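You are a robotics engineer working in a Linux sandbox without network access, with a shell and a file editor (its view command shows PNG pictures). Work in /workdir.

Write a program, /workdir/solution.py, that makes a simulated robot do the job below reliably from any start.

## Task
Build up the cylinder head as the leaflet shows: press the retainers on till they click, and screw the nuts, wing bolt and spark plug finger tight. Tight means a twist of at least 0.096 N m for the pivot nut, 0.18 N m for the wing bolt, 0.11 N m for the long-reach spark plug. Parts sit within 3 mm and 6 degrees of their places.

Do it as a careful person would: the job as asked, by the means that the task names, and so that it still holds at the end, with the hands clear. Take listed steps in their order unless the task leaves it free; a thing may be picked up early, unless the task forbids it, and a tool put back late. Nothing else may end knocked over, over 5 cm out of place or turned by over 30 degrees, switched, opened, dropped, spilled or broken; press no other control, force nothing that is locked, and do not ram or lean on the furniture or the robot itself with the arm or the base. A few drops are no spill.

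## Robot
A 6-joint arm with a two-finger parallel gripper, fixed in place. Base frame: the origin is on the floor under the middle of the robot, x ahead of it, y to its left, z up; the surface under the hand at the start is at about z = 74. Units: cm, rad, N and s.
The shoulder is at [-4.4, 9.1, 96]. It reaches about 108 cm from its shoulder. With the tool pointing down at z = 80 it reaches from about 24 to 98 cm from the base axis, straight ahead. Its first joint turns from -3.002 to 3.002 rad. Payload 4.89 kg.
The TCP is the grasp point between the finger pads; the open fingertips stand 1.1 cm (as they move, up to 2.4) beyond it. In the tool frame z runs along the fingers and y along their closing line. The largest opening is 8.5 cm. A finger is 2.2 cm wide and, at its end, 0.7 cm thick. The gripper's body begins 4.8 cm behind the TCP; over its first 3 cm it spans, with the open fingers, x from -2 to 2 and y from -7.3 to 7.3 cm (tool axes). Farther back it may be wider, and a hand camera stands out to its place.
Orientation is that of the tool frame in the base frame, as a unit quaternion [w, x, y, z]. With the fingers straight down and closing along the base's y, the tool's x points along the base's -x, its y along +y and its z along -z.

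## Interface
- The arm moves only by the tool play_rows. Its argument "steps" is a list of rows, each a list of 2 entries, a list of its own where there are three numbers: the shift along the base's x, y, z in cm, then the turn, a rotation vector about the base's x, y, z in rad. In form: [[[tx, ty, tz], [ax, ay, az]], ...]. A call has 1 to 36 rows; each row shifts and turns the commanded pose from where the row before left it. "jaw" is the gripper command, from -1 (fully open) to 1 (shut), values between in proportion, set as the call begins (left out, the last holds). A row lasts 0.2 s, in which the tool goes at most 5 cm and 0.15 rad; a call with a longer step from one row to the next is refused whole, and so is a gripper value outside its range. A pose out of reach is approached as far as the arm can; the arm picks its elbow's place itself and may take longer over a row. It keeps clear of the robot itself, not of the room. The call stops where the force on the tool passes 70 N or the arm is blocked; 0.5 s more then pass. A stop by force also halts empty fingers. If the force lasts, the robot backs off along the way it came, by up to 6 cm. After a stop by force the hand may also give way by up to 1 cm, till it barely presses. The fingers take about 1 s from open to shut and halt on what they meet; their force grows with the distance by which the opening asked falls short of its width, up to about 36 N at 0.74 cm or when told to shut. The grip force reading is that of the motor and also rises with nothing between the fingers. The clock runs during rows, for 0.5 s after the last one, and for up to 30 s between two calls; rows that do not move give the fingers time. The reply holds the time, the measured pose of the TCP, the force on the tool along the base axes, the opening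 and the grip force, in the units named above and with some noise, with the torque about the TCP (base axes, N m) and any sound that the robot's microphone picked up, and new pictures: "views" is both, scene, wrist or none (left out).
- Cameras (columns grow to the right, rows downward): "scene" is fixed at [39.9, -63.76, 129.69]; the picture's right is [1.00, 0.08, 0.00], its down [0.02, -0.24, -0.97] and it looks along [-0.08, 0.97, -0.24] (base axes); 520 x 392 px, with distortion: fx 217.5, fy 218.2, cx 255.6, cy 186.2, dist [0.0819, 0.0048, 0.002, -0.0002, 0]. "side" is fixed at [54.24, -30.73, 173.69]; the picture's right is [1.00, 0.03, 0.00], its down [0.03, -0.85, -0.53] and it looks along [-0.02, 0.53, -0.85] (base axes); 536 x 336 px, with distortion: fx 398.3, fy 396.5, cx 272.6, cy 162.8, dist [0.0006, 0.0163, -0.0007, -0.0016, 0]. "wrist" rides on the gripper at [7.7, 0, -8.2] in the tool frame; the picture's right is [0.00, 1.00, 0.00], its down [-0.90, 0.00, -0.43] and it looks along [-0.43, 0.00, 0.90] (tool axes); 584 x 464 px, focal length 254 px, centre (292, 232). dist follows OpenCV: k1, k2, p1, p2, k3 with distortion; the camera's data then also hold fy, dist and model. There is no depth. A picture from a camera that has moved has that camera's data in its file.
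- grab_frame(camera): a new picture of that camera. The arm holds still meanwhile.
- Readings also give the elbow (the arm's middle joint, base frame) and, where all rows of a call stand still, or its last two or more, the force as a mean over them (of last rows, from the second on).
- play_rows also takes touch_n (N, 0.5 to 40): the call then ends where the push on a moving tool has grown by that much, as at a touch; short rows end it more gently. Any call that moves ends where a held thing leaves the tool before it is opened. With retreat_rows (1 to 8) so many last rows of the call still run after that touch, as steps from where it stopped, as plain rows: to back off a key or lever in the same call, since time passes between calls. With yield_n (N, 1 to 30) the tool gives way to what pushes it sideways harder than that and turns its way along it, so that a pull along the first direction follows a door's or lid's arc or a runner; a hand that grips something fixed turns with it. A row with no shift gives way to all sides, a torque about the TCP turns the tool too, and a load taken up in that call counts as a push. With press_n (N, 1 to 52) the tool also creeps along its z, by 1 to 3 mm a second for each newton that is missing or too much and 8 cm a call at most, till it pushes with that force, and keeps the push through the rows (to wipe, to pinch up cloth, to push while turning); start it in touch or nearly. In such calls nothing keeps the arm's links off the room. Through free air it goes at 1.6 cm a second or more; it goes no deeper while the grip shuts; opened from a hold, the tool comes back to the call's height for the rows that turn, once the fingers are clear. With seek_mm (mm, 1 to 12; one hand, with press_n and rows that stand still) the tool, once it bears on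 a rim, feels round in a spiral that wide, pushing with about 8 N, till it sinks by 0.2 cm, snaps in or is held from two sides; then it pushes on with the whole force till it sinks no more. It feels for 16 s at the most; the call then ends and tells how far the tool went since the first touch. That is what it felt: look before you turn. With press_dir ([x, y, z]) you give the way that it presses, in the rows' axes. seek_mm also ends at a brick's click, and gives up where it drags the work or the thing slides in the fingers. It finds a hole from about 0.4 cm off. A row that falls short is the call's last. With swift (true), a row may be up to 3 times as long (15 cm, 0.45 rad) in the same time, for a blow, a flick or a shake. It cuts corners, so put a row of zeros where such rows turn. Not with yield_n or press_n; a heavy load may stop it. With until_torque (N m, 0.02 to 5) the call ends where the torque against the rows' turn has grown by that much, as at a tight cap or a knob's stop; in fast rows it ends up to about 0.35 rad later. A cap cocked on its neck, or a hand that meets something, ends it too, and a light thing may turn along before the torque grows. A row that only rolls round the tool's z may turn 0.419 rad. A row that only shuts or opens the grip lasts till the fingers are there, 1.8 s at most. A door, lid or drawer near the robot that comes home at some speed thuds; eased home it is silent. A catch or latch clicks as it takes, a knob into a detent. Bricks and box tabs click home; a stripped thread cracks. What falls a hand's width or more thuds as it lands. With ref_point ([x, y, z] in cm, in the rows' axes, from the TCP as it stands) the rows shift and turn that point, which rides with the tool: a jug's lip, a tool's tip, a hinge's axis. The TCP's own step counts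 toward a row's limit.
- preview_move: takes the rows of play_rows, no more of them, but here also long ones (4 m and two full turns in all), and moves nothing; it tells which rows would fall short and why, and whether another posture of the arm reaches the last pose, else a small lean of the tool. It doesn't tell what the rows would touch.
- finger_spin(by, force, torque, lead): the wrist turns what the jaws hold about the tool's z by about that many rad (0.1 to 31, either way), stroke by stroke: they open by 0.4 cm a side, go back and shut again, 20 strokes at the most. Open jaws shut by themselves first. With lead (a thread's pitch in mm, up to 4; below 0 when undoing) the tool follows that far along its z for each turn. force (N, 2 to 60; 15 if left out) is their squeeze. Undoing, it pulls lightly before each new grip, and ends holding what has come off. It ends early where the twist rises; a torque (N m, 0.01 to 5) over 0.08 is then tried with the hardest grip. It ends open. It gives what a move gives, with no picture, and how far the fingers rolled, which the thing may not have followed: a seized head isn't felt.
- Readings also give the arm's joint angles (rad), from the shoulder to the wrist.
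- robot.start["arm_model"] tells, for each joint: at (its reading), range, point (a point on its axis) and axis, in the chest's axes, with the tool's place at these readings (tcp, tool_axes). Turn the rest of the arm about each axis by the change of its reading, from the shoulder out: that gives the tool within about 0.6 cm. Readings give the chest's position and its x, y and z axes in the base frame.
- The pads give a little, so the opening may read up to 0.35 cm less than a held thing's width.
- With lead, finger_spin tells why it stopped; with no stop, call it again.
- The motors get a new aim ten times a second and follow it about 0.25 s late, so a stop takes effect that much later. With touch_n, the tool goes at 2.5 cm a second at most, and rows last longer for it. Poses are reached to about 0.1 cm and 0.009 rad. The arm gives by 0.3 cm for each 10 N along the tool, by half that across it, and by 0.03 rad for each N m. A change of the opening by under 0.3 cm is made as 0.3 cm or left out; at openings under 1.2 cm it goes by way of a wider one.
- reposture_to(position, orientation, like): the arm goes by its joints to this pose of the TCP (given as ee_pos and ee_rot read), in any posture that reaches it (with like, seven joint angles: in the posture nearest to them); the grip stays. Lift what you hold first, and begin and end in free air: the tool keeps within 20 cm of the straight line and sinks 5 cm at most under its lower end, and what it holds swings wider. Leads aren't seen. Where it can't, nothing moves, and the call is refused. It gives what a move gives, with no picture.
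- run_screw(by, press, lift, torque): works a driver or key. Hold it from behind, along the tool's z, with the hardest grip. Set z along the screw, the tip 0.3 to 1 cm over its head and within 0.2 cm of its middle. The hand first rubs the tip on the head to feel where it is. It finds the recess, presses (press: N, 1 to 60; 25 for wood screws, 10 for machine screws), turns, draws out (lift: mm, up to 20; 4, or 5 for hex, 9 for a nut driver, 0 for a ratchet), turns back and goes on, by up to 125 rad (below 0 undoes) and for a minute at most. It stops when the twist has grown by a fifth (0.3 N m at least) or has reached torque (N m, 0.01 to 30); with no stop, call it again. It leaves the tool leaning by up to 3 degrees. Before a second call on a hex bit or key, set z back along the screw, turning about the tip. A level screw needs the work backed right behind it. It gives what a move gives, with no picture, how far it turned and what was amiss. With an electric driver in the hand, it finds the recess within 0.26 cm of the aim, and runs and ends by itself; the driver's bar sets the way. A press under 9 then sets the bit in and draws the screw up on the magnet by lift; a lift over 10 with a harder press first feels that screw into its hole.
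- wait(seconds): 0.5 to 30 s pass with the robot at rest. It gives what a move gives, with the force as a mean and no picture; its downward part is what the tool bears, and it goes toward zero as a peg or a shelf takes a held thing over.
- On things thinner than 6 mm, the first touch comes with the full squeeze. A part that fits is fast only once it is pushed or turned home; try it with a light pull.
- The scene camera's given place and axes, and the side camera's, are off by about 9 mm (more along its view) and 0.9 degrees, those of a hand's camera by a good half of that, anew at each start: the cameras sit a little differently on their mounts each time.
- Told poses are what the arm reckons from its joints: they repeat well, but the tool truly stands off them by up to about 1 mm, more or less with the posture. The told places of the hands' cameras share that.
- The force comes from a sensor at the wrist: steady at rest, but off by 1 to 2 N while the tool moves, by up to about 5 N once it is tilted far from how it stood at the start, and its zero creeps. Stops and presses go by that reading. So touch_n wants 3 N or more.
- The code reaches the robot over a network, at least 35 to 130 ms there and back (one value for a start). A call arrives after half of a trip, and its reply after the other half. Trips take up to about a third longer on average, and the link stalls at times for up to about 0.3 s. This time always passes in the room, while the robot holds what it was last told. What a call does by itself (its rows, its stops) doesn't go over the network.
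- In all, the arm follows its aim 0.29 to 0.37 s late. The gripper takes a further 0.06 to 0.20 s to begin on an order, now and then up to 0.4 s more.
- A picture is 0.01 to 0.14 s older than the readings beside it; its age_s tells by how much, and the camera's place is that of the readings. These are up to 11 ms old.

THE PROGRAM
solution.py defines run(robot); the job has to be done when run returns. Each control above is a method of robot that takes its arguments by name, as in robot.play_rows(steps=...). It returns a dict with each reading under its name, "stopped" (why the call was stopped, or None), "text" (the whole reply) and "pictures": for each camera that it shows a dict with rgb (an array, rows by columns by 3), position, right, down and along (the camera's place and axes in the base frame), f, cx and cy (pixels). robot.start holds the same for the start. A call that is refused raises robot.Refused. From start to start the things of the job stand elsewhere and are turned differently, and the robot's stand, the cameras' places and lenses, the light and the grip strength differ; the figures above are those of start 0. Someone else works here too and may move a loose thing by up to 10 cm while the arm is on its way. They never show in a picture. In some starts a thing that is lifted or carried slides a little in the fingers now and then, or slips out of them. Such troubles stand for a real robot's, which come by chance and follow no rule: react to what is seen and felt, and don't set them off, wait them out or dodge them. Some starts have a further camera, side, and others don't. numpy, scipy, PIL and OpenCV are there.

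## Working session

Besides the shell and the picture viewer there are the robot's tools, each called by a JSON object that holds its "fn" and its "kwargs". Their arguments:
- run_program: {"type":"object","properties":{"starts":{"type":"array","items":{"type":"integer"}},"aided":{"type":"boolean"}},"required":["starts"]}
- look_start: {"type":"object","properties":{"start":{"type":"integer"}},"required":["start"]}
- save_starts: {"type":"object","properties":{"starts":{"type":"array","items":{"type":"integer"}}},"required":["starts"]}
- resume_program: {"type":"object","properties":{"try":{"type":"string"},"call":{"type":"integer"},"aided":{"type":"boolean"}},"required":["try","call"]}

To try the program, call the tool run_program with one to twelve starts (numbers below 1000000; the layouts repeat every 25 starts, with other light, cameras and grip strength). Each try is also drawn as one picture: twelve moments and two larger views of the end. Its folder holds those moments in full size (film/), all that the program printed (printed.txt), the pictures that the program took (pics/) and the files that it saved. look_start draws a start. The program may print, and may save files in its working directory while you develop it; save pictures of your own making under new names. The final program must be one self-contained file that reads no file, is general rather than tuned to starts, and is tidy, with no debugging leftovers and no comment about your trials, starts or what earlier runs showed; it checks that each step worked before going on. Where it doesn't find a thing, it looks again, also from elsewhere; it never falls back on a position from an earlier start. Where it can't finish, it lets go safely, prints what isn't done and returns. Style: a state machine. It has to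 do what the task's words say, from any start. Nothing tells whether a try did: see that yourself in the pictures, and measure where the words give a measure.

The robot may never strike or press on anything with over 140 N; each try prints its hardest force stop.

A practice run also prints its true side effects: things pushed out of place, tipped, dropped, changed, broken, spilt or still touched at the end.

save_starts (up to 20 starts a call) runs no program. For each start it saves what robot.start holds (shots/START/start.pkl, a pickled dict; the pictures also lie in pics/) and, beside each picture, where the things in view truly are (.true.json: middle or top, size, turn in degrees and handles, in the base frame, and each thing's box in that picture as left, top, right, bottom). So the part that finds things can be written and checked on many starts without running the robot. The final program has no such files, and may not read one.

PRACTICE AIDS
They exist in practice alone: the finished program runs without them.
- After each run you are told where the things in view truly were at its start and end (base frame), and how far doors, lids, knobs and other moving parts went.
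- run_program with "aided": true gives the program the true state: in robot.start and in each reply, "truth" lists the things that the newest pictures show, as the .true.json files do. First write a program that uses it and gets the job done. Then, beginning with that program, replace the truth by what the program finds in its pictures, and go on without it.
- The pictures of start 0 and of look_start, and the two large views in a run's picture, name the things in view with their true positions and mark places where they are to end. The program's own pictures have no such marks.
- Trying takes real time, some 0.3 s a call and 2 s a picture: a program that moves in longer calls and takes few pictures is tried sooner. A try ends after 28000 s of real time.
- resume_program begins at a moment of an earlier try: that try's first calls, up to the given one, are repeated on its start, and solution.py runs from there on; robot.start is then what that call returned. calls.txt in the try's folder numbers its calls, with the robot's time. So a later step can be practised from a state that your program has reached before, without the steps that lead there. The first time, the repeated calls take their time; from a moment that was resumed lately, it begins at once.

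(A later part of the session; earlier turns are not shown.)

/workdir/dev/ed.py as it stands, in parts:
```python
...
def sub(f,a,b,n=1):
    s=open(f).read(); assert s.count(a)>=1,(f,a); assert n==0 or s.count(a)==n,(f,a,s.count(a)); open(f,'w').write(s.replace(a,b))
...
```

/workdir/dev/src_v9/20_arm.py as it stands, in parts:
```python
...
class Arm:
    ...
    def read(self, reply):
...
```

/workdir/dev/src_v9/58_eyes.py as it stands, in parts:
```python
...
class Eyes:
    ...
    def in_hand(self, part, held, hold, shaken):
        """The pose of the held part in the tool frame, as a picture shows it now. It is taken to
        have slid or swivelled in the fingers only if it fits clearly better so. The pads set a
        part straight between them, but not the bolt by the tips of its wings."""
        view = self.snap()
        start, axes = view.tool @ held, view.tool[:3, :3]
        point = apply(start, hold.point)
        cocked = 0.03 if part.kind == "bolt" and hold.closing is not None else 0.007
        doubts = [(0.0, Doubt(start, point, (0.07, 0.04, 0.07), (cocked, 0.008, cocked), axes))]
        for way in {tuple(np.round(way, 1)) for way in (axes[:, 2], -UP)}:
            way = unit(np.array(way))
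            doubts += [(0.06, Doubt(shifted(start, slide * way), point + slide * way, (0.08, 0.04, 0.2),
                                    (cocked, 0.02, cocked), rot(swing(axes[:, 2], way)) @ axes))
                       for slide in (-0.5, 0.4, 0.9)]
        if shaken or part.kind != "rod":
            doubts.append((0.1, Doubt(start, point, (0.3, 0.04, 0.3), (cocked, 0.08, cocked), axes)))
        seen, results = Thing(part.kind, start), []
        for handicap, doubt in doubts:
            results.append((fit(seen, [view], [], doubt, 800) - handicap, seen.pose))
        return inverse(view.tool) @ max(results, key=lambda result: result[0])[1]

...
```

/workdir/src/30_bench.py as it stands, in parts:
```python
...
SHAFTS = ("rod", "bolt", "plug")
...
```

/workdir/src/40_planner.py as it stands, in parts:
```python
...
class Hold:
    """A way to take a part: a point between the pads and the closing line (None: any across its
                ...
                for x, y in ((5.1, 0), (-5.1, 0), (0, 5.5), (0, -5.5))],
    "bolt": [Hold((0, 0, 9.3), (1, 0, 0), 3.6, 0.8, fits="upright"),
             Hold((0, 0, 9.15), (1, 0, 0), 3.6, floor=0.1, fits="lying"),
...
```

```bash
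cd /workdir; sed -n 360,670p src/60_job.py
```

```text
        """Looks from above whether the part is still where it was, and so is the cover, which stands
        tall enough to be in the hand's way."""
        part, eyes = self.part, self.eyes
        yaw, aside = azimuth(part.middle), 12 if part.upright and part.kind in SHAFTS else 0
        self.views = [self.look_from(self.planner.viewpoint(self.over(part) - aside * heading(yaw), yaw))]
        if not eyes.confirm(part, self.views):
            return self.lose(part.middle)
        latest = self.views + [view for view, _ in self.head_record]
        if not self.setbacks and any(eyes.misses(cover, latest) for cover in self.bench.loose("cover")):
            self.report(Setback("the rocker cover is not where it was"))
            return State.SEARCH
        return State.FETCH

    def align(self):
        """A falling part may have knocked a rocker round. Before the cover hides it, the fingers
        close on its cup end to turn it back."""
        arm, bench = self.arm, self.bench
        self.jolted, self.resume = False, State.LOOK
        views = self.look_round(apply(bench.head.pose, INSPECTION_HEIGHT * UP), ALL_ROUND)
        for rocker in bench.all("rocker"):
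            goal = rocker.pose
            seen = self.eyes.inspect(rocker, views, [goal @ level(0, 0, 0, turn * DEG) for turn in (0, -7, 7)])
            turn, rocker.pose = rotvec(rocker.pose[:3, :3] @ goal[:3, :3].T)[2], goal
            if seen > 0.35 and abs(turn) > 3 * DEG:
                pose = self.planner.upright_hand(apply(goal, (SOCKET_X, 0, 0.6)), goal[:3, 0], 1.5)
                self.travel(shifted(pose, APPROACH * UP), 3.2)
                if not (arm.feel(shifted(pose, UP), 0.4) or arm.feel(pose, 0.15)):
                    arm.set_jaws(0)
                self.jolted = self.setbacks < MOST_SETBACKS / 2
                raise Setback("a rocker arm stands askew")
        return State.LOOK

    def nudge(self):
        """The gasket lies on the head's lip, where the fingers hardly get round it. They push it in
        from all sides till they meet the flange, so that it drops into its place."""
        arm, part, head = self.arm, self.part, self.bench.head.pose
        self.nudges += 1
        sides = [(sign * head[:3, axis], half) for axis, half in enumerate(FLANGE) for sign in (1, -1)]
        for outward, half in sorted(sides, key=lambda side: side[0] @ (head[:3, 3] - part.middle)):
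            tips = apply(head, 9.65 * UP) + (half + PAD_HALF_WIDTH - 0.1) * outward
            flush = self.planner.upright_hand(tips, outward, 5.5)
            outside = shifted(flush, 2.8 * outward)
            self.travel(shifted(outside, APPROACH * UP), 5.5)
            if arm.feel(outside, 0.25):
                raise Setback("the fingers met something beside the cylinder head")
            arm.feel(flush)
            arm.go(outside)
        part.pose, part.askew = self.seat().pose, False
        return State.CHECK

    def fetch(self):
        """Looks at the part from close by till the hand stands right for it, grips it and lifts it.
        The fingertips stay on the ground for the gasket, which is so thin that they would ride over it."""
        arm, part, self.resume = self.arm, self.part, State.EXAMINE
        self.bench.unseen = []
        if self.jolted and part.kind == "cover" and part.upright and not part.askew:
            return State.ALIGN
        offset = inverse(self.seat().pose) @ part.pose
        if (part.kind == "gasket" and self.nudges < 4 and np.linalg.norm(offset[:3, 3]) < 2.2
                and abs(offset.diagonal()).min() > np.cos(15 * DEG)):
            return State.NUDGE
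        for looks in itertools.count():
            self.plan()
            ready = shifted(self.grasp.pose, APPROACH * UP)
            if looks == 3 or looks and len(line(arm.pose, ready, 0.7)) <= 2:
                break
            self.views.append(self.look_from(ready, self.grasp.opening))
            if not self.eyes.confirm(part, self.views):
                raise Setback(f"the {NAMES[part.kind]} is not as it seemed")
        grasp = self.grasp
        self.travel(ready, grasp.opening)
        if arm.feel(shifted(grasp.pose, UP), 0.4) or arm.feel(grasp.pose, 0.15):
            if arm.pose[2, 3] > grasp.pose[2, 3] + max(0.25, grasp.depth - 0.45):
                raise Setback(f"the fingers met something beside the {NAMES[part.kind]}")
            if part.kind != "gasket":
                arm.slide(0.12 * UP)
        arm.set_jaws(0)
        if not max(0.2, grasp.hold.width - 0.4) < arm.width < grasp.hold.width + 0.3:
            raise Setback(f"the fingers did not close on the {NAMES[part.kind]}")
        self.held, self.fumbles = grasp.centred(inverse(arm.pose) @ part.pose), 0
        self.lift()
        return State.PUT if self.planner.placements(part, grasp, self.held, self.place, 0.0) else State.SET_DOWN

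    def lift(self):
        """Takes up the gripped part; if it catches on something, goes back and tries another way."""
        arm, start, tried = self.arm, self.arm.pose, []
        for shift in self.planner.lifts(self.part, self.held):
            if len(tried) < 4 and all(unit(shift) @ unit(other) < 0.85 for other in tried):
                if not arm.go(shifted(start, shift), 0.5, touch_n=15):
                    return
                arm.go(start, 0.5, touch_n=15)
                tried.append(shift)
        self.held = None
        raise Setback(f"the {NAMES[self.part.kind]} is caught")

    def put(self):
        """Carries the part over its place, lowers it in, and lets go unless it is to be turned."""
        arm, part, place = self.arm, self.part, self.place
        pose = self.planner.placements(part, self.grasp, self.held, place, -np.inf)[0]
        self.carry(shifted(pose, (place.clear + HOVER) * UP) @ inverse(self.held))
        arm.sounds = []
        self.insert(pose)
        part.pose = shifted(pose, -LET_GO * UP) if place.name == "table" else pose
        if place.name == "seat" and part.kind in ("nut", "plug") and self.grasp.hold.fits == "upright":
            self.start_thread()
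        self.held, self.setback, self.times_fast, part.askew = None, None, 0, False
        arm.set_jaws(self.grasp.release)
        arm.slide(-RETREAT * arm.pose[:3, 2], 0.7)
        self.setbacks += place.name == "table"
        if self.setbacks >= MOST_SETBACKS:
            return State.FINISH
        if place.name == "seat":
            return State.FASTEN if part.kind in FASTENED else State.CHECK
        return State.LOOK if place.name == "rack" else State.EXAMINE

    def insert(self, pose):
        """Lowers the held part to the pose; where it meets a rim, tries again a little aside."""
        arm, height = self.arm, self.place.entry
        self.held = self.eyes.in_hand(self.part, self.held, self.grasp.hold, isinstance(self.setback, Missed))
        axes = rot(azimuth(arm.pose[:3, 1]) * UP)
        for along, across in PROBES:
            tool = shifted(pose, axes @ (along, across, 0)) @ inverse(self.held)
            if not any(arm.feel(shifted(tool, (height + rise) * UP), rise / 2 + 0.05) for rise in (0.7, 0.3)):
                arm.feel(shifted(tool, -0.6 * UP), force=TOUCH if self.place.name == "table" else FIRM_TOUCH)
            if arm.width < 0.15:
                raise Slip("the part slipped out of the fingers")
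            height = (arm.pose @ self.held)[2, 3] - pose[2, 3]
            if height < self.place.slack:
                return
            arm.slide(0.9 * UP, 0.3)
        raise Missed(f"the {NAMES[self.part.kind]} did not go into its place")

    def start_thread(self):
        """Turns the held part back and then on, under a light push, till a pull no longer lifts it."""
        arm = self.arm
        for _ in range(3):
            yaw = azimuth(arm.pose[:3, 0])
            for end in (-STROKE_END, STROKE_END):
                arm.turn(end - arm.roll, arm.pose[:3, 3], 0.3, press_n=TOUCH)
            self.part.pose = self.part.pose @ level(0, 0, 0, azimuth(arm.pose[:3, 0]) - yaw)
            if arm.feel(shifted(arm.pose, 0.9 * UP)):
                return
            arm.feel(shifted(arm.pose, -1.4 * UP))
        raise Missed(f"the {NAMES[self.part.kind]} does not take its thread")

    def fasten(self):
        """Presses a retainer home, or screws a threaded part down."""
        times, self.times_fast, self.resume = self.times_fast, 0, State.CHECK
        if self.part.kind == "retainer":
            fast, proof = self.press(), "clicked home"
        else:
            twist = [self.screw(wrench) for wrench in WRENCHES[self.part.kind]][-1]
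            fast, proof = twist > 0, f"is tight at {twist:.2f} N m"
        if fast:
            print(f"The {NAMES[self.part.kind]} {proof}.")
            self.times_fast = times + 1
        return State.CHECK

    def press(self):
        """Pushes the retainer down its stem with the fingertips. Tells whether it clicked."""
        arm = self.arm
        top = self.part.pose[:3, 3] + 1.07 * UP
        touching = frame(hand(tilt_and_yaw(arm.pose)[1]), top + fingertip(1.1) * UP)
        arm.set_jaws(1.1)
        arm.go(shifted(touching, 1.2 * UP))
        unloaded = arm.force[2]
        arm.feel(shifted(touching, -0.5 * UP))
        while (not arm.heard("snap") and abs(arm.force[2] - unloaded) < 52
               and arm.pose[2, 3] > touching[2, 3] - 0.8):
            arm.slide(-0.25 * UP, 0.13, rest=2)
        arm.slide(6 * UP, 0.7)
        return arm.heard("snap")

    def wrench_pose(self, wrench):
        """The tool pose at which a stroke begins."""
        pose = self.part.pose
        tips = np.r_[pose[:2, 3], self.bench.table + wrench.tips]
        if wrench.tilt:
            rotation = hand(azimuth(self.bench.head.pose[:3, 1]) + wrench.stroke / 2, -wrench.tilt)
            return frame(rotation, tips + 0.55 * UP - 1.9 * rotation[:, 2])
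        origin = tips + fingertip(2.0) * UP
        yaws = azimuth(pose[:3, 0]) + np.arange(0, FULL, wrench.period)
        poses = [frame(hand(yaw), origin) for yaw in yaws]
        rolls = self.arm.kinematics.solve(poses)[2]
        return poses[np.argmin(abs(rolls - (STROKE_END - wrench.stroke)) + 9 * (abs(rolls) > STROKE_END))]

    def screw(self, wrench):
        """Turns the part in strokes. Gives the twist at which it was tight, else 0."""
        arm, name = self.arm, NAMES[self.part.kind]
        last = self.wrench_pose(wrench)
        rise = max(0, self.part.pose[2, 3] - self.bench.table - self.steps[0].ends) if wrench.sink else 0
        start = shifted(last, rise * UP)
        self.travel(shifted(start, 6 * UP), wrench.opening)
        if arm.feel(shifted(start, UP), 0.3) or arm.feel(start, 0.2):
            raise Setback(f"the fingers did not get round the {name}")
        unloaded = arm.twist(4)
        twist = 0.0
        for _ in range(wrench.strokes):
            arm.set_jaws(0)
            if arm.width < 0.6 * wrench.width:
                raise Setback(f"the {name} is not on its thread")
            twist = self.wind(wrench, wrench.stroke if wrench.tilt else STROKE_END - arm.roll, unloaded)
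            arm.set_jaws(wrench.opening)
            if twist:
                break
            rise = max(0, rise - wrench.sink)
            start = shifted(last, rise * UP)
            arm.turn(-wrench.stroke, self.pivot(wrench), 0.14 if wrench.tilt else 0.4)
            arm.go(start if wrench.tilt else frame(hand(tilt_and_yaw(arm.pose)[1]), start[:3, 3]))
        arm.slide(6 * UP, 0.8)
        return twist

    def pivot(self, wrench):
        return self.part.pose[:3, 3] if wrench.tilt else self.arm.pose[:3, 3]

    def wind(self, wrench, angle, unloaded):
        """One stroke: quickly till the part resists, then bit by bit. Gives the twist if it is tight, else 0."""
        arm, end, careful, twist = self.arm, self.arm.roll + angle, 0, 0.0
        while end - arm.roll > 0.08:
            if not careful:
                step = 0.05 if wrench.tilt else 0.3
                careful = 6 * arm.turn(end - arm.roll, self.pivot(wrench), step, until_torque=0.06)
                continue
            arm.turn(0.035 if twist > wrench.twist / 2 else 0.06, self.pivot(wrench), 0.1)
            before, twist = twist, arm.torque - unloaded
            if min(before, twist) > wrench.twist:
                return min(before, twist)
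            careful -= twist < 0.05
        return 0.0

    def check(self):
        """Looks whether the part sits where it should. A loose one that does not is taken off again;
        one that holds fast is not pulled at, but fastened and looked at twice more."""
        part, step, name = self.part, self.steps[0], NAMES[self.part.kind]
        goal = shifted(part.pose, (self.bench.table + step.ends - part.pose[2, 3]) * UP)
        point = np.r_[part.middle[:2], self.bench.table + INSPECTION_HEIGHT]
        views = self.look_round(point, (-90, 0) if part.kind == "plug" else ALL_ROUND)
        turns = (0, *TWINS.get(part.kind, ())) if part.kind in (*WRENCHES, "rocker") else (0,)
        starts = [goal @ level(0, 0, rise, turn * DEG) for turn in turns for rise in (0, 0.6)]
        if self.eyes.inspect(part, views, starts) < {"rod": 0.15, "plug": 0.25}.get(part.kind, 0.35):
            return self.lose(part.middle)
        offset = part.middle - apply(goal, part.shape.middle)
        turn = rotvec(part.pose[:3, :3] @ goal[:3, :3].T) * [1, 1, part.kind not in WRENCHES]
        in_line = np.hypot(*offset[:2]) < 0.3 and np.linalg.norm(turn) < min(3 + self.setbacks, 5) * DEG
        home = in_line and offset[2] < (0.9 if part.kind == "rod" else 0.4 if part.kind in FASTENED else 0.3)
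        if part.kind in FASTENED and (in_line or self.times_fast):
            if self.times_fast < (1 if home else 3):
                part.pose, self.resume = shifted(part.pose, -offset * [1, 1, 0]), State.FASTEN
                raise Setback(f"the {name} is not fast")
            if not home:
                print(f"The {name} holds fast, but the pictures leave it open whether it is home.")
        elif not home:
            self.resume = State.CHOOSE
            raise Setback(f"the {name} does not sit right")
        if part.kind != "cover":
            part.pose = goal
        part.fitted, self.setbacks, self.bench.mirages = True, 0, []
        self.head_record = self.record(views)
        self.steps.pop(0)
        return State.CHOOSE

    def recover(self):
        """Gets the hand clear after a setback, and takes the step up again."""
        arm = self.arm
        if self.held is None:
            if self.resume is State.EXAMINE and self.grasp:
                self.part.failed_grasps.append(self.grasp.pose)
            arm.set_jaws(max(arm.opening, arm.width + 0.8))
            arm.go(self.planner.way_out(APPROACH), 0.7)
            return self.resume if self.setbacks < MOST_SETBACKS else State.FINISH
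        pose = arm.pose @ self.held
        if isinstance(self.setback, Slip):
            self.held = None
            if self.place.name == "seat" and gap(pose, self.place.pose) < 1.2:
                self.part.pose, self.times_fast, self.resume = self.place.pose, 0, State.CHECK
            else:
                self.resume = self.lose(apply(pose, self.part.shape.middle))
            return State.RECOVER
        rise = self.place.pose[2, 3] + self.place.clear + HOVER - pose[2, 3]
        arm.go(self.planner.way_out(max(2.0, rise)), 0.5)
        self.fumbles += 1
        return State.PUT if self.fumbles == 1 and self.setbacks < MOST_SETBACKS else State.SET_DOWN

    def set_down(self):
        """Chooses a place for a held part that is to be taken afresh, if need be the one it came from."""
        part, planner = self.part, self.planner
        part.pose = self.arm.pose @ self.held
        former = Place("table", shifted(self.grasp.pose @ self.held, LET_GO * UP), FULL, 2.0, 0.6, 1.0)
        places = itertools.chain(self.rack_holes(part.kind), planner.rests(part), planner.rests(part, False))
        self.place = next((place for place in places if planner.fits(part, self.grasp, self.held, place)), former)
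        return State.PUT

    def finish(self):
        """Lowers and lets go of a part that is still held, takes the hand clear, and tells what is not done."""
        arm = self.arm
        if self.steps:
            print(f"Not done, as {self.setback}:", ", ".join(NAMES[step.kind] for step in self.steps))
        else:
            print("The cylinder head is built up.")
        if self.held is not None:
            with contextlib.suppress(Setback):
                arm.feel(shifted(arm.pose, (self.bench.table - arm.pose[2, 3]) * UP), 0.3)
            with contextlib.suppress(Setback):
                arm.set_jaws(self.grasp.release)
        with contextlib.suppress(Setback):
            arm.go(self.planner.way_out(max(0, self.bench.table + 34 - arm.pose[2, 3])), 2.0)


def run(robot):
    Job(robot).run()
```

```bash
cd /workdir; ls | head -30; ls -dt */* 2>/dev/null | grep -v "^dev\|^src\|^shots" | head -30; cat dev/log.py; cat dev/st.sh; cat dev/pl.py; cat dev/mont.py; cat dev/ed.py
```

```text
dev
pics
runs
shots
solution.py
src
start0
runs/059_start2034
runs/059_start2022
runs/059_start2024
runs/059_start2021
runs/059_start2020
runs/059_start2019
runs/059_start2028
runs/059_start2018
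runs/059_start2023
runs/058_start2014
runs/058_start2010
runs/058_start2009
runs/058_start2017
runs/058_start2013
runs/058_start2012
runs/058_start2011
runs/058_start2015
runs/058_start2016
runs/057_start2008
runs/057_start2005
runs/057_start2002
runs/057_start2007
runs/057_start2000
runs/057_start2004
runs/057_start2006
runs/057_start2001
runs/057_start2003
runs/056_start1219
runs/056_start1200
runs/056_start1213


import pickle,time,traceback,os,resource
np.set_printoptions(precision=2,suppress=True,linewidth=200)
def f2(v): return '('+','.join('%.2f'%x for x in np.ravel(v))+')'
import sys
COV=set()
def _line(code,n):
    if code.co_filename.endswith('solution.py'): COV.add(n)
    return sys.monitoring.DISABLE
try: sys.monitoring.use_tool_id(1,'cov'); sys.monitoring.register_callback(1,sys.monitoring.events.LINE,_line); sys.monitoring.set_events(1,sys.monitoring.events.LINE)
except Exception as e: print(e)
class Dev(Job):
    def __init__(s,robot):
        super().__init__(robot)
        s.out=open('log.txt','w'); s.n=0; s.truth=[]; s.saved=[]; s.notes=[]
        arm,eyes=s.arm,s.eyes
        if ONLY: s.steps=[x for x in s.steps if x.kind in ONLY]
        call=arm.call
        def logged(rows,**o):
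            s.n+=1
            try: return call(rows,**o)
            finally:
                r=arm.reply
                if 'views' in o:
                    new=r.get('truth',[]); s.truth=new+[x for x in s.truth if s.state in('search','examine') and all(np.linalg.norm(np.subtract(x['centre'],y['centre']))>.3 for y in new)]
                s.out.write('    #%d t%.0f n%d %s p%s w%.2f f%s tq%.2f r%.2f %s %s\n'%(s.n,r['t'],len(rows),o or '',f2(arm.pose[:3,3]),arm.width,f2(arm.force),r['torque'][2],arm.roll,(r['stopped'] or '')[:45],[l for l in r['text'].splitlines() if l.startswith('heard')] or ''))
                if 'heard' in r['text'] and 'snap' not in r['text']: s.note([l for l in r['text'].splitlines() if l.startswith('heard')][0])
        arm.call=logged
        snap=eyes.snap
        def snapped():
            v=snap(); v.n=s.n
            s.saved.append(dict(n=s.n,state=s.state,pic={k:(cv2.imencode('.jpg',x,[cv2.IMWRITE_JPEG_QUALITY,97,cv2.IMWRITE_JPEG_SAMPLING_FACTOR,cv2.IMWRITE_JPEG_SAMPLING_FACTOR_444])[1] if k=='rgb' else x) for k,x in arm.reply['pictures']['wrist'].items()},pose=arm.pose.copy(),width=arm.width,truth=s.truth,offset=eyes.camera.offset.copy(),table=s.bench.table,
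                things=[(t.kind,t.pose.copy(),t.fitted,t is s.part) for t in s.bench.things],held=None if s.held is None else s.held.copy()))
            return v
        eyes.snap=snapped
        ih=eyes.in_hand
        def in_hand(part,held,*a):
            new=ih(part,held,*a); d=new[:3,3]-held[:3,3]
            s.log('HAND %s change%s rot%s prior-err %s err %s'%(part.kind,f2(d),f2(rotvec(new[:3,:3]@held[:3,:3].T)/DEG),s.err(Thing(part.kind,arm.pose@held),arm.pose),s.err(Thing(part.kind,arm.pose@new),arm.pose)))
            return new
        eyes.in_hand=in_hand
        cf=eyes.confirm
        def confirm(t,views):
            m=t.middle; ok=cf(t,views)
            s.log('CONF %s %s like %.2f moved%s err %s'%(t.kind,ok,likeness(outlines(t,views[-1:],s.bench.things),t.pose[None])[0],f2(t.middle-m),s.err(t)))
            return ok
        eyes.confirm=confirm
        fa=eyes.find_askew
        def find_askew(kind,ch,c):
            s.log('MASKS '+' '.join('%.0f'%(100*x.mask.mean()) for x in ch)); pickle.dump(s.saved,open('views.pkl','wb'))
            n=len(s.bench.things); fa(kind,ch,c); t=s.bench.things[-1]
            s.log('ASKEW '+('%.2f err %s'%(eyes.merit(t,eyes.best_views(t,[x.view for x in ch])),s.err(t)) if len(s.bench.things)>n else 'none'))
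        eyes.find_askew=find_askew
        idf=eyes.identify
        def identify(t,views):
            l=idf(t,views); s.log('IDENT #%d %.2f %s err %s'%(s.n,l,'askew' if t.askew else '',s.err(t))); return l
        eyes.identify=identify
        ins=eyes.inspect
        def inspect(t,views,starts):
            p=starts[0]; l=ins(t,views,starts); H=s.bench.head.pose
            s.log('INSP %s like %.2f off%s rot%s err %s truth %s'%(t.kind,l,f2((t.pose[:3,3]-p[:3,3])@H[:3,:3]),f2(rotvec(t.pose[:3,:3]@p[:3,:3].T)/DEG),s.err(t),s.raw(t)))
            return l
        eyes.inspect=inspect
    def match(s,t):
        c=[x for x in s.truth if KIND.get(x['name'].split()[0])==t.kind]
        return min(c,key=lambda x:np.linalg.norm(np.array(x['centre'])-t.middle)) if c else None
    def raw(s,t):
        x=s.match(t)
        return x and '%s y%.0f t%.0f'%(x['centre'],x['yaw'],x['tilt'])
    def err(s,t,tool=None):
        x=s.match(t)
        if not x: return '-'
        m=t.shape.middle.copy()
        if t.kind=='rocker': m[0]=0.05
        d=apply(t.pose,m)-x['centre']
        if tool is not None: d=d@tool[:3,:3]
        return '%s tilt %.0f/%.0f'%(f2(d),np.degrees(np.arccos(np.clip(t.pose[2,2],-1,1))),x['tilt'])
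    def log(s,text): s.out.write(text+'\n'); s.out.flush()
    def note(s,text): s.log('NOTE '+text); s.notes.append('#%d %s'%(s.n,text.replace('the ','')[:60]))
    def plan(s):
        t0=time.process_time(); super().plan(); g=s.grasp
        s.log('PLAN %s -> %s hold %d tilt %.0f open %.1f cost %.1f cpu %.1f'%(s.part.kind,s.place.name,HOLDS[s.part.kind].index(g.hold),np.degrees(np.arccos(-g.pose[2,2])),g.opening,g.cost,time.process_time()-t0))
    def insert(s,pose):
        n=s.n
        try: super().insert(pose)
        finally:
            if s.held is not None:
                d=(s.arm.pose@s.held)[:3,3]-pose[:3,3]
                s.log('INS %s %s calls %d d%s'%(s.part.kind,s.place.name,s.n-n,f2(d)))
                if s.n-n>9: s.notes.append('%s/%s %d calls'%(s.part.kind,s.place.name,s.n-n))
    def take_stock(s,kinds,views,*a):
        before=list(s.bench.things); super().take_stock(kinds,views,*a)
        if kinds: s.log('STOCK '+'; '.join('%s %.2f %s'%(t.kind,s.eyes.merit(t,s.eyes.best_views(t,views)) if t.kind!='stand' else 0,f2(t.middle)) for t in s.bench.things if t not in before)+' MISSING %s'%s.missing())
    def survey(s):
        h,l=s.bench.things; L=inverse(h.pose)@l.pose; s.log('ORI n%d head %s y%.0f leaf %s y%.0f'%(len(s.views),f2(h.pose[:3,3]),azimuth(h.pose[:3,0])/DEG,f2(L[:3,3]),azimuth(L[:3,0])/DEG))
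        if ONLY==['orient']: return State.FINISH
        return super().survey()
    def feel_table(s):
        z=s.bench.table; super().feel_table(); s.log('TABLE %.2f -> %.2f head %s yaw %.2f cam %s'%(z,s.bench.table,f2(s.bench.head.pose[:3,3]),azimuth(s.bench.head.pose[:3,0])/DEG,f2(s.eyes.camera.offset*[1,1,1,57,57,57])))
    def run(s):
        for st in State:
            name=st.name.lower()
            if hasattr(s,name):
                def wrapped(f=getattr(s,name),name=name):
                    s.state=name; s.truth=[] if name in('search','examine') else s.truth; s.log('== %s #%d %s cpu %.0f rss %d'%(name,s.n,s.steps[0].kind if s.steps else '',time.process_time(),resource.getrusage(0).ru_maxrss//1024))
                    if name=='search': s.note('search '+s.steps[0].kind)
                    try: return f()
                    except Setback as e: s.note('%s(%s): %s'%(name,s.steps[0].kind if s.steps else '',e)); raise
                    except Exception: traceback.print_exc(limit=-2); s.log(traceback.format_exc()); raise
                setattr(s,name,wrapped)
        try: super().run()
        except Exception: traceback.print_exc(limit=-3); s.log(traceback.format_exc())
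        finally:
            s.log('END '+'; '.join('%s %s y%.0f t%.0f'%(x['name'],x['centre'],x['yaw'],x['tilt']) for x in s.truth)); pickle.dump(s.saved,open('views.pkl','wb')); s.out.close(); pickle.dump(COV,open('cov.pkl','wb'))
            print('left',len(s.steps),'calls',s.n,'cpu %.0f'%time.process_time(),'rss',resource.getrusage(0).ru_maxrss//1024,'|',' | '.join(s.notes)[:420])
def run(robot): Dev(robot).run()
#!/bin/bash
# st.sh run... : short story without repeats
for r in "$@"; do echo "--- $r"; awk '/^(DROP|NOTE)/{on=1} on&&/^(DROP|NOTE|STOCK|PLAN|INS |GIVEUP|INSP|CONF .* False|ASKEW|IDENT|Traceback|.*Error)/{print} /^INSP/{on=0}' /workdir/runs/*$r/log.txt | grep -v "heard: thud\|NOTE search" | sed 's/ cpu [0-9.]*//; s/ open [0-9.]*//; s/ MISSING//; s/ rot(.*//; s/ calls//; s/\(\.[0-9]\)[0-9]/\1/g; s/the //g; s/cover gasket\|gasket//g; s/err (-\?0.[01],-\?0.[01],-\?0.[01])//; s/NOTE //; s/  */ /g' | awk '{k=$0; gsub(/[-0-9.#]/,"",k); if(c[k]++<2) print}' | cut -c1-${W:-90} | tr '\n' '|' | sed 's/|DROP/\nDROP/g'; echo; done
# pl.py RUN x y from to : camera places of the wrist pictures relative to the head
import sys,glob,json,numpy as np
r,x,y,a,b=sys.argv[1:6]; o=[]
for f in sorted(glob.glob('runs/%s/pics/*_wrist.json'%r),key=lambda f:int(f.split('/')[-1].split('_')[0])):
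    n=int(f.split('/')[-1].split('_')[0])
    if int(a)<=n<=int(b):
        j=json.load(open(f)); j=j.get('camera',j); R=np.array([j['right'],j['down'],j['along']])
        tcp=j['position']+np.array([0,3.4,10.7])@R
        o.append('%d(%.0f,%.0f,%.0f)'%(n,*(tcp-[float(x),float(y),74])))
print(' '.join(o))
# mont.py cols scale RUN:n ...
import sys,cv2,numpy as np
c,s=int(sys.argv[1]),float(sys.argv[2]); ims=[]
for a in sys.argv[3:]:
    r,n=a.split(':'); im=cv2.imread('runs/%s/pics/%03d_wrist.png'%(r,int(n)))[130:430,142:442].copy()
    im=cv2.resize(im,None,fx=s,fy=s,interpolation=cv2.INTER_CUBIC); cv2.putText(im,r[-4:]+' #'+n,(4,14),0,.5,(0,255,255),1); ims.append(im)
ims+=[0*ims[0]]*(-len(ims)%c)
cv2.imwrite('/tmp/a.png',np.vstack([np.hstack(ims[k:k+c]) for k in range(0,len(ims),c)]))
import re
def sub(f,a,b,n=1):
    s=open(f).read(); assert s.count(a)>=1,(f,a); assert n==0 or s.count(a)==n,(f,a,s.count(a)); open(f,'w').write(s.replace(a,b))
def between(f,a,b,new):
    s=open(f).read(); i=s.index(a); j=s.index(b,i); open(f,'w').write(s[:i]+new+s[j:])
```

```bash
cd /workdir; cat src/20_arm.py; cat dev/rlib.py
```

```text
# ---------------------------------------------------------------------------------------------
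# The arm
# ---------------------------------------------------------------------------------------------

MAX_OPENING = 8.5
PAD_HALF_WIDTH = 1.1
PAD_THICKNESS = 0.7
ROLL_LIMIT = 2.88
# The upper arm meets the robot's own mast if it leans farther back than this.
BACKWARD_LEAN = 8 * DEG
TOUCH = 4.0
FIRM_TOUCH = 9.0
CAMERA_PLACE = np.array([7.7, 0.0, -8.2])
STILL = [[0.0, 0.0, 0.0], [0.0, 0.0, 0.0]]


def fingertip(opening):
    """How far the fingertips stand beyond the TCP."""
    return np.interp(opening, [0, 1, 2, 3, 4, 5, 7, 8.5],
                     [2.41, 2.45, 2.44, 2.36, 2.25, 2.10, 1.63, 1.10])


@functools.lru_cache(32)
def hand_balls(opening):
    """Balls (x, y, z, radius) in the tool frame that cover the fingers, the gripper and its camera."""
    tip, half = fingertip(opening), opening / 2
    finger = []
    for back, thickness in ((0, 0.7), (0.7, 1.1), (1.5, 1.1), (2.3, 1.2), (3.1, 1.3), (3.9, 1.7)):
        finger += [(x, half + y, tip - back, 0.0)
                   for x in np.linspace(-PAD_HALF_WIDTH, PAD_HALF_WIDTH, 5) for y in (0, thickness)]
    share = opening / MAX_OPENING
    outer = np.linspace((half + 2.5, tip - 5.1), (5.5 + 0.9 * share, -6.8 - 1.5 * share), 6)
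    inner = np.linspace((0.9, half + 0.9, tip - 4.6), (1.35, 1.3, -8.2), 5)
    finger += [(x, y, z, 0.85) for y, z in outer for x in (-0.7, 0.7)]
    finger += [(side * x, y, z, 0.8) for x, y, z in inner for side in (-1, 1)]
    body = ([(0, y, -7.0, 2.3) for y in (-3.6, -1.8, 0, 1.8, 3.6)]
            + [(0, 0, z, 4.45) for z in np.arange(-9.5, -20, -2.0)]
            + [(-3.3, y, z, 2.05) for y in (-1.8, 0, 1.8) for z in (-9.8, -11.5)]
            + [(0, y, z, 2.2) for y in (-3.8, 3.8) for z in (-13, -15.2)]
            + [(0, 0, z, 5.2) for z in (-21, -24, -27)]
            + [(8.5, 0, -9.7, 3.2), (5.5, 0, -11, 2.4)])
    return np.vstack([finger, np.multiply(finger, [1, -1, 1, 1]), body])


class Kinematics:
    """Closed-form joint angles of the arm in the posture that it starts in."""

    def __init__(self, start):
        model = start["arm_model"]
        origin, axes = np.array(start["chest position"]), np.array(start["chest axes"])
        points = origin + np.array(model["point"]) @ axes
        joint_axes = np.array(model["axis"]) @ axes
        side = joint_axes[1]

        def span(a, b):
            return np.linalg.norm(np.cross(points[a] - points[b], side))

        self.base = points[0]
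        self.upper, self.fore = span(3, 1), span(4, 3)
        self.fore_offset = (points[4] - points[0]) @ side
        self.offset = (points[6] - points[0]) @ side
        self.wrist = (points[5] - points[6]) @ joint_axes[5]
        self.tool = (origin + np.array(model["tcp"]) @ axes - points[5]) @ joint_axes[6]

    def solve(self, poses):
        """For each pose: is it well within reach, the first and last joint, and balls on the arm."""
        poses = np.asarray(poses).reshape(-1, 4, 4)
        across, along = poses[:, :3, 0], poses[:, :3, 2]
        centre = poses[:, :3, 3] - self.tool * along - self.base
        radius = np.maximum(np.hypot(centre[:, 0], centre[:, 1]), self.offset)
        first = np.arctan2(centre[:, 1], centre[:, 0]) - np.arcsin(self.offset / radius)
        out = np.stack([np.cos(first), np.sin(first), 0 * first], 1)
        side = np.cross(UP, out)
        link = unit(np.cross(side, along))
        wrist = centre + self.wrist * link
        forward, height = (wrist * out).sum(1), wrist[:, 2]
        reach = np.hypot(forward, height)
        last = np.arctan2((np.cross(link, across) * along).sum(1), (link * across).sum(1))
        cosine = (self.upper ** 2 + reach ** 2 - self.fore ** 2) / (2 * self.upper * reach)
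        lean = (np.arctan2(forward, height) - np.arccos(np.clip(cosine, -1, 1)))[:, None]
        fine = ((reach < self.upper + self.fore - 0.6) & (reach > 19) & (lean[:, 0] > -BACKWARD_LEAN)
                & (abs(last) < ROLL_LIMIT) & (abs((side * along).sum(1)) < 0.9))
        elbow = self.upper * (np.sin(lean) * out + np.cos(lean) * UP) + self.fore_offset * side
        fore_end = wrist + (self.fore_offset - self.offset) * side
        centres = [wrist, wrist + 2.5 * link, (wrist + centre) / 2, centre - 2.5 * link,
                   (wrist + fore_end) / 2, fore_end - 2 * side]
        centres += [fore_end + share * (elbow - fore_end) for share in (0, 0.15, 0.3, 0.5)]
        return fine, first, last, np.stack(centres, 1) + self.base


class Arm:
    """Plays poses as rows and keeps the newest readings."""

    def __init__(self, robot):
        self.robot = robot
        self.kinematics = Kinematics(robot.start)
        self.sounds = []
        self.read(robot.start)
        self.opening = self.width

    def read(self, reply):
        w, x, y, z = reply["ee_rot"]
        self.reply = reply
        self.pose = frame(Rotation.from_quat([x, y, z, w]).as_matrix(), reply["ee_pos"])
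        self.width, self.roll = reply["width"], reply["joint angles"][-1]
        self.torque = reply["torque"][2]
        self.force = np.array(reply.get("mean force", reply["wrist_force"]))
        self.sounds += [text for text in reply.get("text", "").splitlines() if text.startswith("heard")]

    def heard(self, sound):
        return any(sound in text for text in self.sounds)

    def call(self, rows, **options):
        """One call of play_rows. Tells whether it stopped early."""
        try:
            self.read(self.robot.play_rows(steps=rows, **options))
        except self.robot.Refused as refusal:
            raise Setback(f"a move was refused: {refusal}") from refusal
        stopped = self.reply["stopped"] or ""
        if "left the tool" in stopped:
            raise Slip("the part slipped out of the fingers")
        if "out of reach" in self.reply["text"]:
            raise Setback("a pose was out of reach")
        return bool(stopped)

    def play(self, poses, rest=0, **options):
        """Goes through the poses, one to a row. Tells whether a touch or a twist ended the move."""
        rows, aim = [], self.pose
        for pose in poses:
            shift = np.round(pose[:3, 3] - aim[:3, 3], 2)
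            turn = np.round(rotvec(pose[:3, :3] @ aim[:3, :3].T), 4)
            aim = frame(rot(turn) @ aim[:3, :3], aim[:3, 3] + shift)
            rows.append([shift.tolist(), turn.tolist()])
        rows += [STILL] * rest
        for first in range(0, len(rows), 36):
            if self.call(rows[first:first + 36], **options):
                if "touch_n" not in options and "until_torque" not in options:
                    raise Setback("the arm was stopped on its way")
                return True
        return False

    def go(self, pose, step=1.0, **options):
        return self.play(line(self.pose, pose, step), **options)

    def slide(self, shift, step=1.0, **options):
        return self.go(shifted(self.pose, shift), step, **options)

    def feel(self, pose, step=0.12, force=TOUCH):
        """Creeps toward a pose. Tells whether it touched something on the way."""
        return self.go(pose, step, touch_n=force)

    def turn(self, angle, pivot, step, **options):
        """Turns the tool clockwise about a vertical axis."""
        angles = np.linspace(0, angle, int(abs(angle) / step) + 2)[1:]
        return self.play([turned(self.pose, -part * UP, pivot) for part in angles], **options)

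    def rest(self, rows=3, **options):
        self.call([STILL] * rows, **options)

    def jaw(self, opening):
        """The gripper command for an opening."""
        self.opening = float(np.clip(opening, 0, MAX_OPENING))
        return 1 - 2 * self.opening / MAX_OPENING

    def set_jaws(self, opening):
        """Opens or shuts the fingers and waits till they stand still."""
        self.rest(1, jaw=self.jaw(opening))
        for _ in range(4):
            before = self.width
            if abs(before - self.opening) < 0.12:
                return
            self.rest(1)
            if abs(self.width - before) < 0.06:
                return

    def twist(self, readings):
        """The torque about the vertical, at rest."""
        values = []
        for _ in range(readings):
            self.rest(1)
            values.append(self.torque)
        return np.mean(values)

    def picture(self):
        self.rest(1, views="wrist")
        return self.reply["pictures"]["wrist"]
import sys,pickle,glob,time,os; sys.path.insert(0,'dev')
for f in sorted(glob.glob('src/[1-9]*.py'))+['dev/aidlib.py']: exec(compile(open(f).read(),f,'exec'))
exec(open('dev/vlib.py').read().split("def overlay")[1].join(["def overlay",""]).split("def others")[0])
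np.set_printoptions(precision=2,suppress=True,linewidth=200)
def rundir(r): return glob.glob('runs/%s'%r)[0] if '_' in r else r
_c={}
def recs(r):
    if r not in _c: _c.clear(); _c[r]=pickle.load(open('runs/%s/views.pkl'%r,'rb'))
    return _c[r]
def view(r,n,offset=None):
    R=recs(r); d=[x for x in R if x['n']==n][0]; cam=Camera()
    for x in R:
        if x['n']<=n:
            p=x['pic']; cam.mounts.append(inverse(x['pose'])@frame(Rotation.from_matrix(np.array([p['right'],p['down'],p['along']]).T).as_matrix(),p['position']))
    p=dict(d['pic']); p['rgb']=cv2.imdecode(p['rgb'],1)
    v=View(cam,p,d['pose'],d['width']); cam.offset=d['offset'].copy() if offset is None else offset
    v.n=n; v.truth=d['truth']; v.held=d['held']; v.state=d['state']; v.table=d['table']; v.things=[]; v.part=None; v.width=d['width']
    for k,pose,fitted,me in d['things']:
        t=Thing(k,pose); t.fitted=fitted; v.things.append(t)
        if me: v.part=t
    if v.held is not None and v.part: v.part.pose=v.tool@v.held
    return v
def show(items,cols=3,R=None,S=1,all=False):
    ims=[]
    for r,n in items:
        v=view(r,n); T=v.things if all or v.part is None else [v.part]
        im=overlay(v,T,v.things,None if R is None else v.part.middle,R or 0,S,1.15)
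        cv2.putText(im,'%s #%d'%(r[-6:],n),(4,14),0,.5,(255,255,0),1); ims.append(im)
    grid(ims,cols)
def changes_at(r,n):
    """Changes of the compare state that began at call n."""
    R=recs(r); after=[]
    for d in R:
        if d['n']>n:
            if d['state']!='compare': break
            after.append(d)
    out=[]; b=Bench(after[0]['table']); V=[view(r,d['n']) for d in after]; b.things=V[0].things
    for d,v in zip(after,V):
        c=[x for x in R if x['n']<n and x['state'] in('check','survey') and np.linalg.norm(x['pose']-d['pose'])<.35]
        ok=[x for x in c if x['state']=='survey' or R[R.index(x) if 0 else [y['n'] for y in R].index(x['n'])]]
        ref=None
        for x in c[::-1]:
            nxt=[y for y in R if y['n']>x['n'] and y['state'] not in('check','survey','orient')][0]
            if x['state']=='survey' or nxt['state']=='look': ref=x; break
        st=view(r,nxt['n']); bv=view(r,ref['n'],v.camera.offset)
        if ref['state']=='survey': bv.camera=v.camera
        ch=Change(bv,st.things,v,b); ch.before=bv; out.append(ch)
    return out,b
def true_part(r,n,kind,b):
    T={}
    for d in recs(r):
        if n-12<d['n']<n+30 and d['state'] in('search','compare'):
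            for t in d['truth']:
                if KIND.get(t['name'].split()[0])==kind and all(np.linalg.norm(t['centre']-x.middle)>.7 for x in b.all(kind)): T=t
    return T
class Rb: pass
def job_at(r,n):
    """A job in the state of the record n."""
    v=view(r,n); rb=Rb(); rb.start=pickle.load(open('shots/%d/start.pkl'%(int(r.split('start')[1])%25),'rb'))
    J=Job(rb); J.bench.things=view(r,[d['n'] for d in recs(r) if d['state'] not in('orient','survey')][0]).things; J.bench.table=v.table; J.bench.outline_area(); J.bench.things=v.things; J.arm.pose=v.tool; J.arm.width=v.width; J.part=v.part; J.eyes.camera=v.camera
    J.arm.roll=J.arm.kinematics.solve([v.tool])[2][0]
    while J.part is not None and J.steps[0].kind!=J.part.kind: J.steps.pop(0)
    return J
def why(J,poses):
    K=J.arm.kinematics; poses=np.asarray(poses); fine,first,last,links=K.solve(poses); along=poses[:,:3,2]
    out=np.stack([np.cos(first),np.sin(first),0*first],1); side=np.cross(UP,out); w=links[:,0]-K.base
    for p,f,l,s,ww,o in zip(poses,fine,last,(side*along).sum(1),w,out): print(p[:3,3],'tilt %.0f'%np.degrees(np.arccos(-p[2,2])),f,'last %.2f side %.2f fwd %.0f reach %.1f/%.1f'%(l,s,ww@o,np.hypot(ww@o,ww[2]),K.upper+K.fore))
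def nearest(J,pose,opening):
    balls=hand_balls(opening); links=J.arm.kinematics.solve([pose])[3][0]
    P=np.vstack([apply(pose,balls[:,:3]),links]); R=np.r_[balls[:,3],np.full(len(links),ARM_RADIUS)]
    o=[(float((t.distance(P)-R).min()),t.kind,int((t.distance(P)-R).argmin())-len(P)) for t in J.bench.things]
    return ['%.2f %s ball%d'%x for x in sorted(o)[:2]],'table %.2f'%(P[:,2]-R-J.bench.table).min()
def search_at(r,n):
    """Job, changes of the search that began after call n."""
    R=recs(r); after=[]
    for d in R:
        if d['n']>n:
            if d['state']!='search' or len(after)>=21 or (after and any(np.linalg.norm(d['pose']-x['pose'])<.3 for x in after)): break
            after.append(d)
    J=job_at(r,after[0]['n']); out=[]; log=open('runs/%s/log.txt'%r).read()
    for d in after:
        c=[x for x in R if x['n']<n-9 and x['state'] in('check','survey') and np.linalg.norm(x['pose']-d['pose'])<.35]
        if not c: continue
        ref=c[-1]; v=view(r,d['n']); bv=view(r,ref['n'],v.camera.offset); bv.camera=v.camera
        nxt=[y for y in R if y['n']>ref['n'] and y['state'] not in('check','survey','orient')][0]
        ch=Change(bv,view(r,nxt['n']).things,v,J.bench); ch.before=bv; ch.raw=v; out.append(ch)
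    return J,out
```

```bash
cd /workdir; for r in $(ls -d runs/05[2-6]_* 2>/dev/null); do [ -f $r/log.txt ] && { awk -v r=$(basename $r) '/^PLAN bolt/{p=$4" h"$6" t"$8} /^HAND bolt/{h=$3" "$4" e"$9} /^INS bolt/{print r, p, h, $4,$5,$6}' $r/log.txt; }; done | cut -c1-170 | tail -90
```

```text
055_start1175 table h1 t0 change(0.04,-0.14,-0.04) rot(0.42,0.09,-0.99) eerr calls 4 d(0.04,0.00,-0.11)
055_start1175 seat h1 t45 change(-0.01,-0.10,0.02) rot(0.59,-0.11,-0.51) eerr calls 5 d(0.04,0.14,-0.11)
055_start1177 table h1 t0 change(0.03,0.07,0.02) rot(0.22,-0.03,-0.51) eerr calls 4 d(0.04,-0.02,-0.15)
055_start1177 seat h1 t38 change(-0.01,0.12,0.04) rot(-0.53,-0.16,0.64) eerr calls 5 d(-0.02,0.04,-0.13)
055_start1179 seat h1 t38 change(0.07,-0.03,0.05) rot(0.07,-0.02,-0.09) eerr calls 5 d(-0.02,-0.07,-0.10)
055_start1188 seat h1 t45 change(0.07,0.01,0.05) rot(-0.02,-0.04,0.10) eerr calls 5 d(0.11,0.11,-0.06)
055_start1194 seat h1 t45 change(-0.00,0.05,0.04) rot(-0.18,-0.14,0.17) eerr calls 5 d(-0.01,0.04,-0.14)
055_start1198 table h2 t0 change(0.03,-0.02,0.02) rot(-0.00,0.05,0.20) eerr calls 4 d(0.01,-0.04,0.04)
055_start1198 rack h2 t45 change(-0.00,0.02,0.01) rot(-0.06,-0.03,0.05) eerr calls 4 d(0.08,-0.03,-0.18)
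055_start1198 seat h0 t0 change(-0.02,0.13,-0.01) rot(-0.77,-0.02,0.17) eerr calls 5 d(0.01,-0.02,0.03)
```

```bash
cd /workdir; cat runs/059_start2034/printed.txt; echo; cat runs/058_start2014/printed.txt
```

```text
Setback: the fingers did not close on the valve spring.
Setback: the valve spring is not where it was.
The spring retainer clicked home.
The spring retainer clicked home.
The pivot nut is tight at 0.32 N m.
The pivot nut is tight at 0.37 N m.
Setback: the part slipped out of the fingers.
Setback: the rocker cover is not where it was.
Setback: the wing bolt did not go into its place.
Setback: the wing bolt is not on its thread.
Setback: the wing bolt is not where it was.
The wing bolt is tight at 0.39 N m.
The spark plug is tight at 0.32 N m.
The cylinder head is built up.

The spring retainer clicked home.
The spring retainer clicked home.
The pivot nut is tight at 0.37 N m.
The pivot nut is tight at 0.35 N m.
Setback: the part slipped out of the fingers.
Setback: the cover gasket is not where it was.
Setback: the part slipped out of the fingers.
Setback: the cover gasket is not where it was.
Setback: the wing bolt did not go into its place.
Setback: the wing bolt is not where it was.
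The wing bolt is tight at 0.34 N m.
The spark plug is tight at 0.40 N m.
The cylinder head is built up.
```

```bash
cd /workdir; rm -rf dev/src_v10; cp -r src dev/src_v10
python - <<'E'
exec(open('dev/ed.py').read())
sub('src/40_planner.py','''"bolt": [Hold((0, 0, 9.3), (1, 0, 0), 3.6, 0.8, fits="upright"),''','''"bolt": [Hold((0, 0, 8.55), (0, 1, 0), 1.1, 0.45, fits="upright"),''')
sub('src/58_eyes.py','''cocked = 0.03 if part.kind == "bolt" and hold.closing is not None else 0.007''','''cocked = 0.03 if part.kind == "bolt" and hold.width > part.shape.radius / 2 else 0.007''')
sub('src/58_eyes.py','''if shaken or part.kind != "rod":''','''if shaken or part.kind not in SHAFTS or hold.width > 0.6:''')
E
dev/build.sh gasket,cover,bolt; python - <<'E'
exec(open('/workdir/dev/rlib.py').read()) if 0 else None
E
grep -n "def place_\|radius" src/30_bench.py | head -3; cat dev/aidlib.py | head -30
```

```text
2585 solution.py
103:        self.radius = np.linalg.norm(np.vstack(self.corners) - self.middle, axis=1).max()
320:                close = np.linalg.norm(points - thing.middle, axis=-1) < thing.shape.radius + limit
KIND={'green':'spring','push':'rod','rocker':'rocker','cork':'gasket','red':'cover','spring':'retainer','pivot':'nut','wing':'bolt','long-reach':'plug','cylinder':'leaflet'}
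def truth_thing(t):
    kind=KIND[t['name'].split()[0]]; c=np.array(t['centre'],float); yaw=t['yaw']*DEG; tilt=t['tilt']*DEG
    if kind=='leaflet':
        a=yaw+np.pi/2
        return Thing(kind,frame(rot(a*UP)@rot([0,-LEAFLET_SLOPE,0]),np.r_[c[:2],74]-9.65*heading(a)))
    if kind in('bolt','plug'): R=rot(yaw*UP)@rot([tilt,0,0])
    elif t['tilt']>20: R=rot(yaw*UP)@rot([tilt,0,0])
    elif kind in('rocker','gasket','cover'): R=rot((yaw+np.pi/2)*UP)
    else: R=rot(yaw*UP)
    th=Thing(kind,frame(R,c))
    mid=th.shape.middle.copy()
    if kind=='rocker': mid[0]=0.05
    th.pose=frame(R,c-R@mid)
    if th.upright and abs(th.pose[2,3]-74)<0.12: th.pose[2,3]=74
    return th
def fixtures(things):
    rods=[t for t in things if t['name']=='push rod']
    a=(rods[0]['yaw']+90)*DEG; R=rot(a*UP)
    r1=max([R.T@np.array(t['centre']) for t in rods],key=lambda v:v[1])
    H=frame(R,np.r_[(R@(r1-[8,-22,0]))[:2],74])
    return [Thing('head',H),Thing('rack',H@level(8,-29.4,0)),Thing('stand',H@level(-7,21,0))]
```

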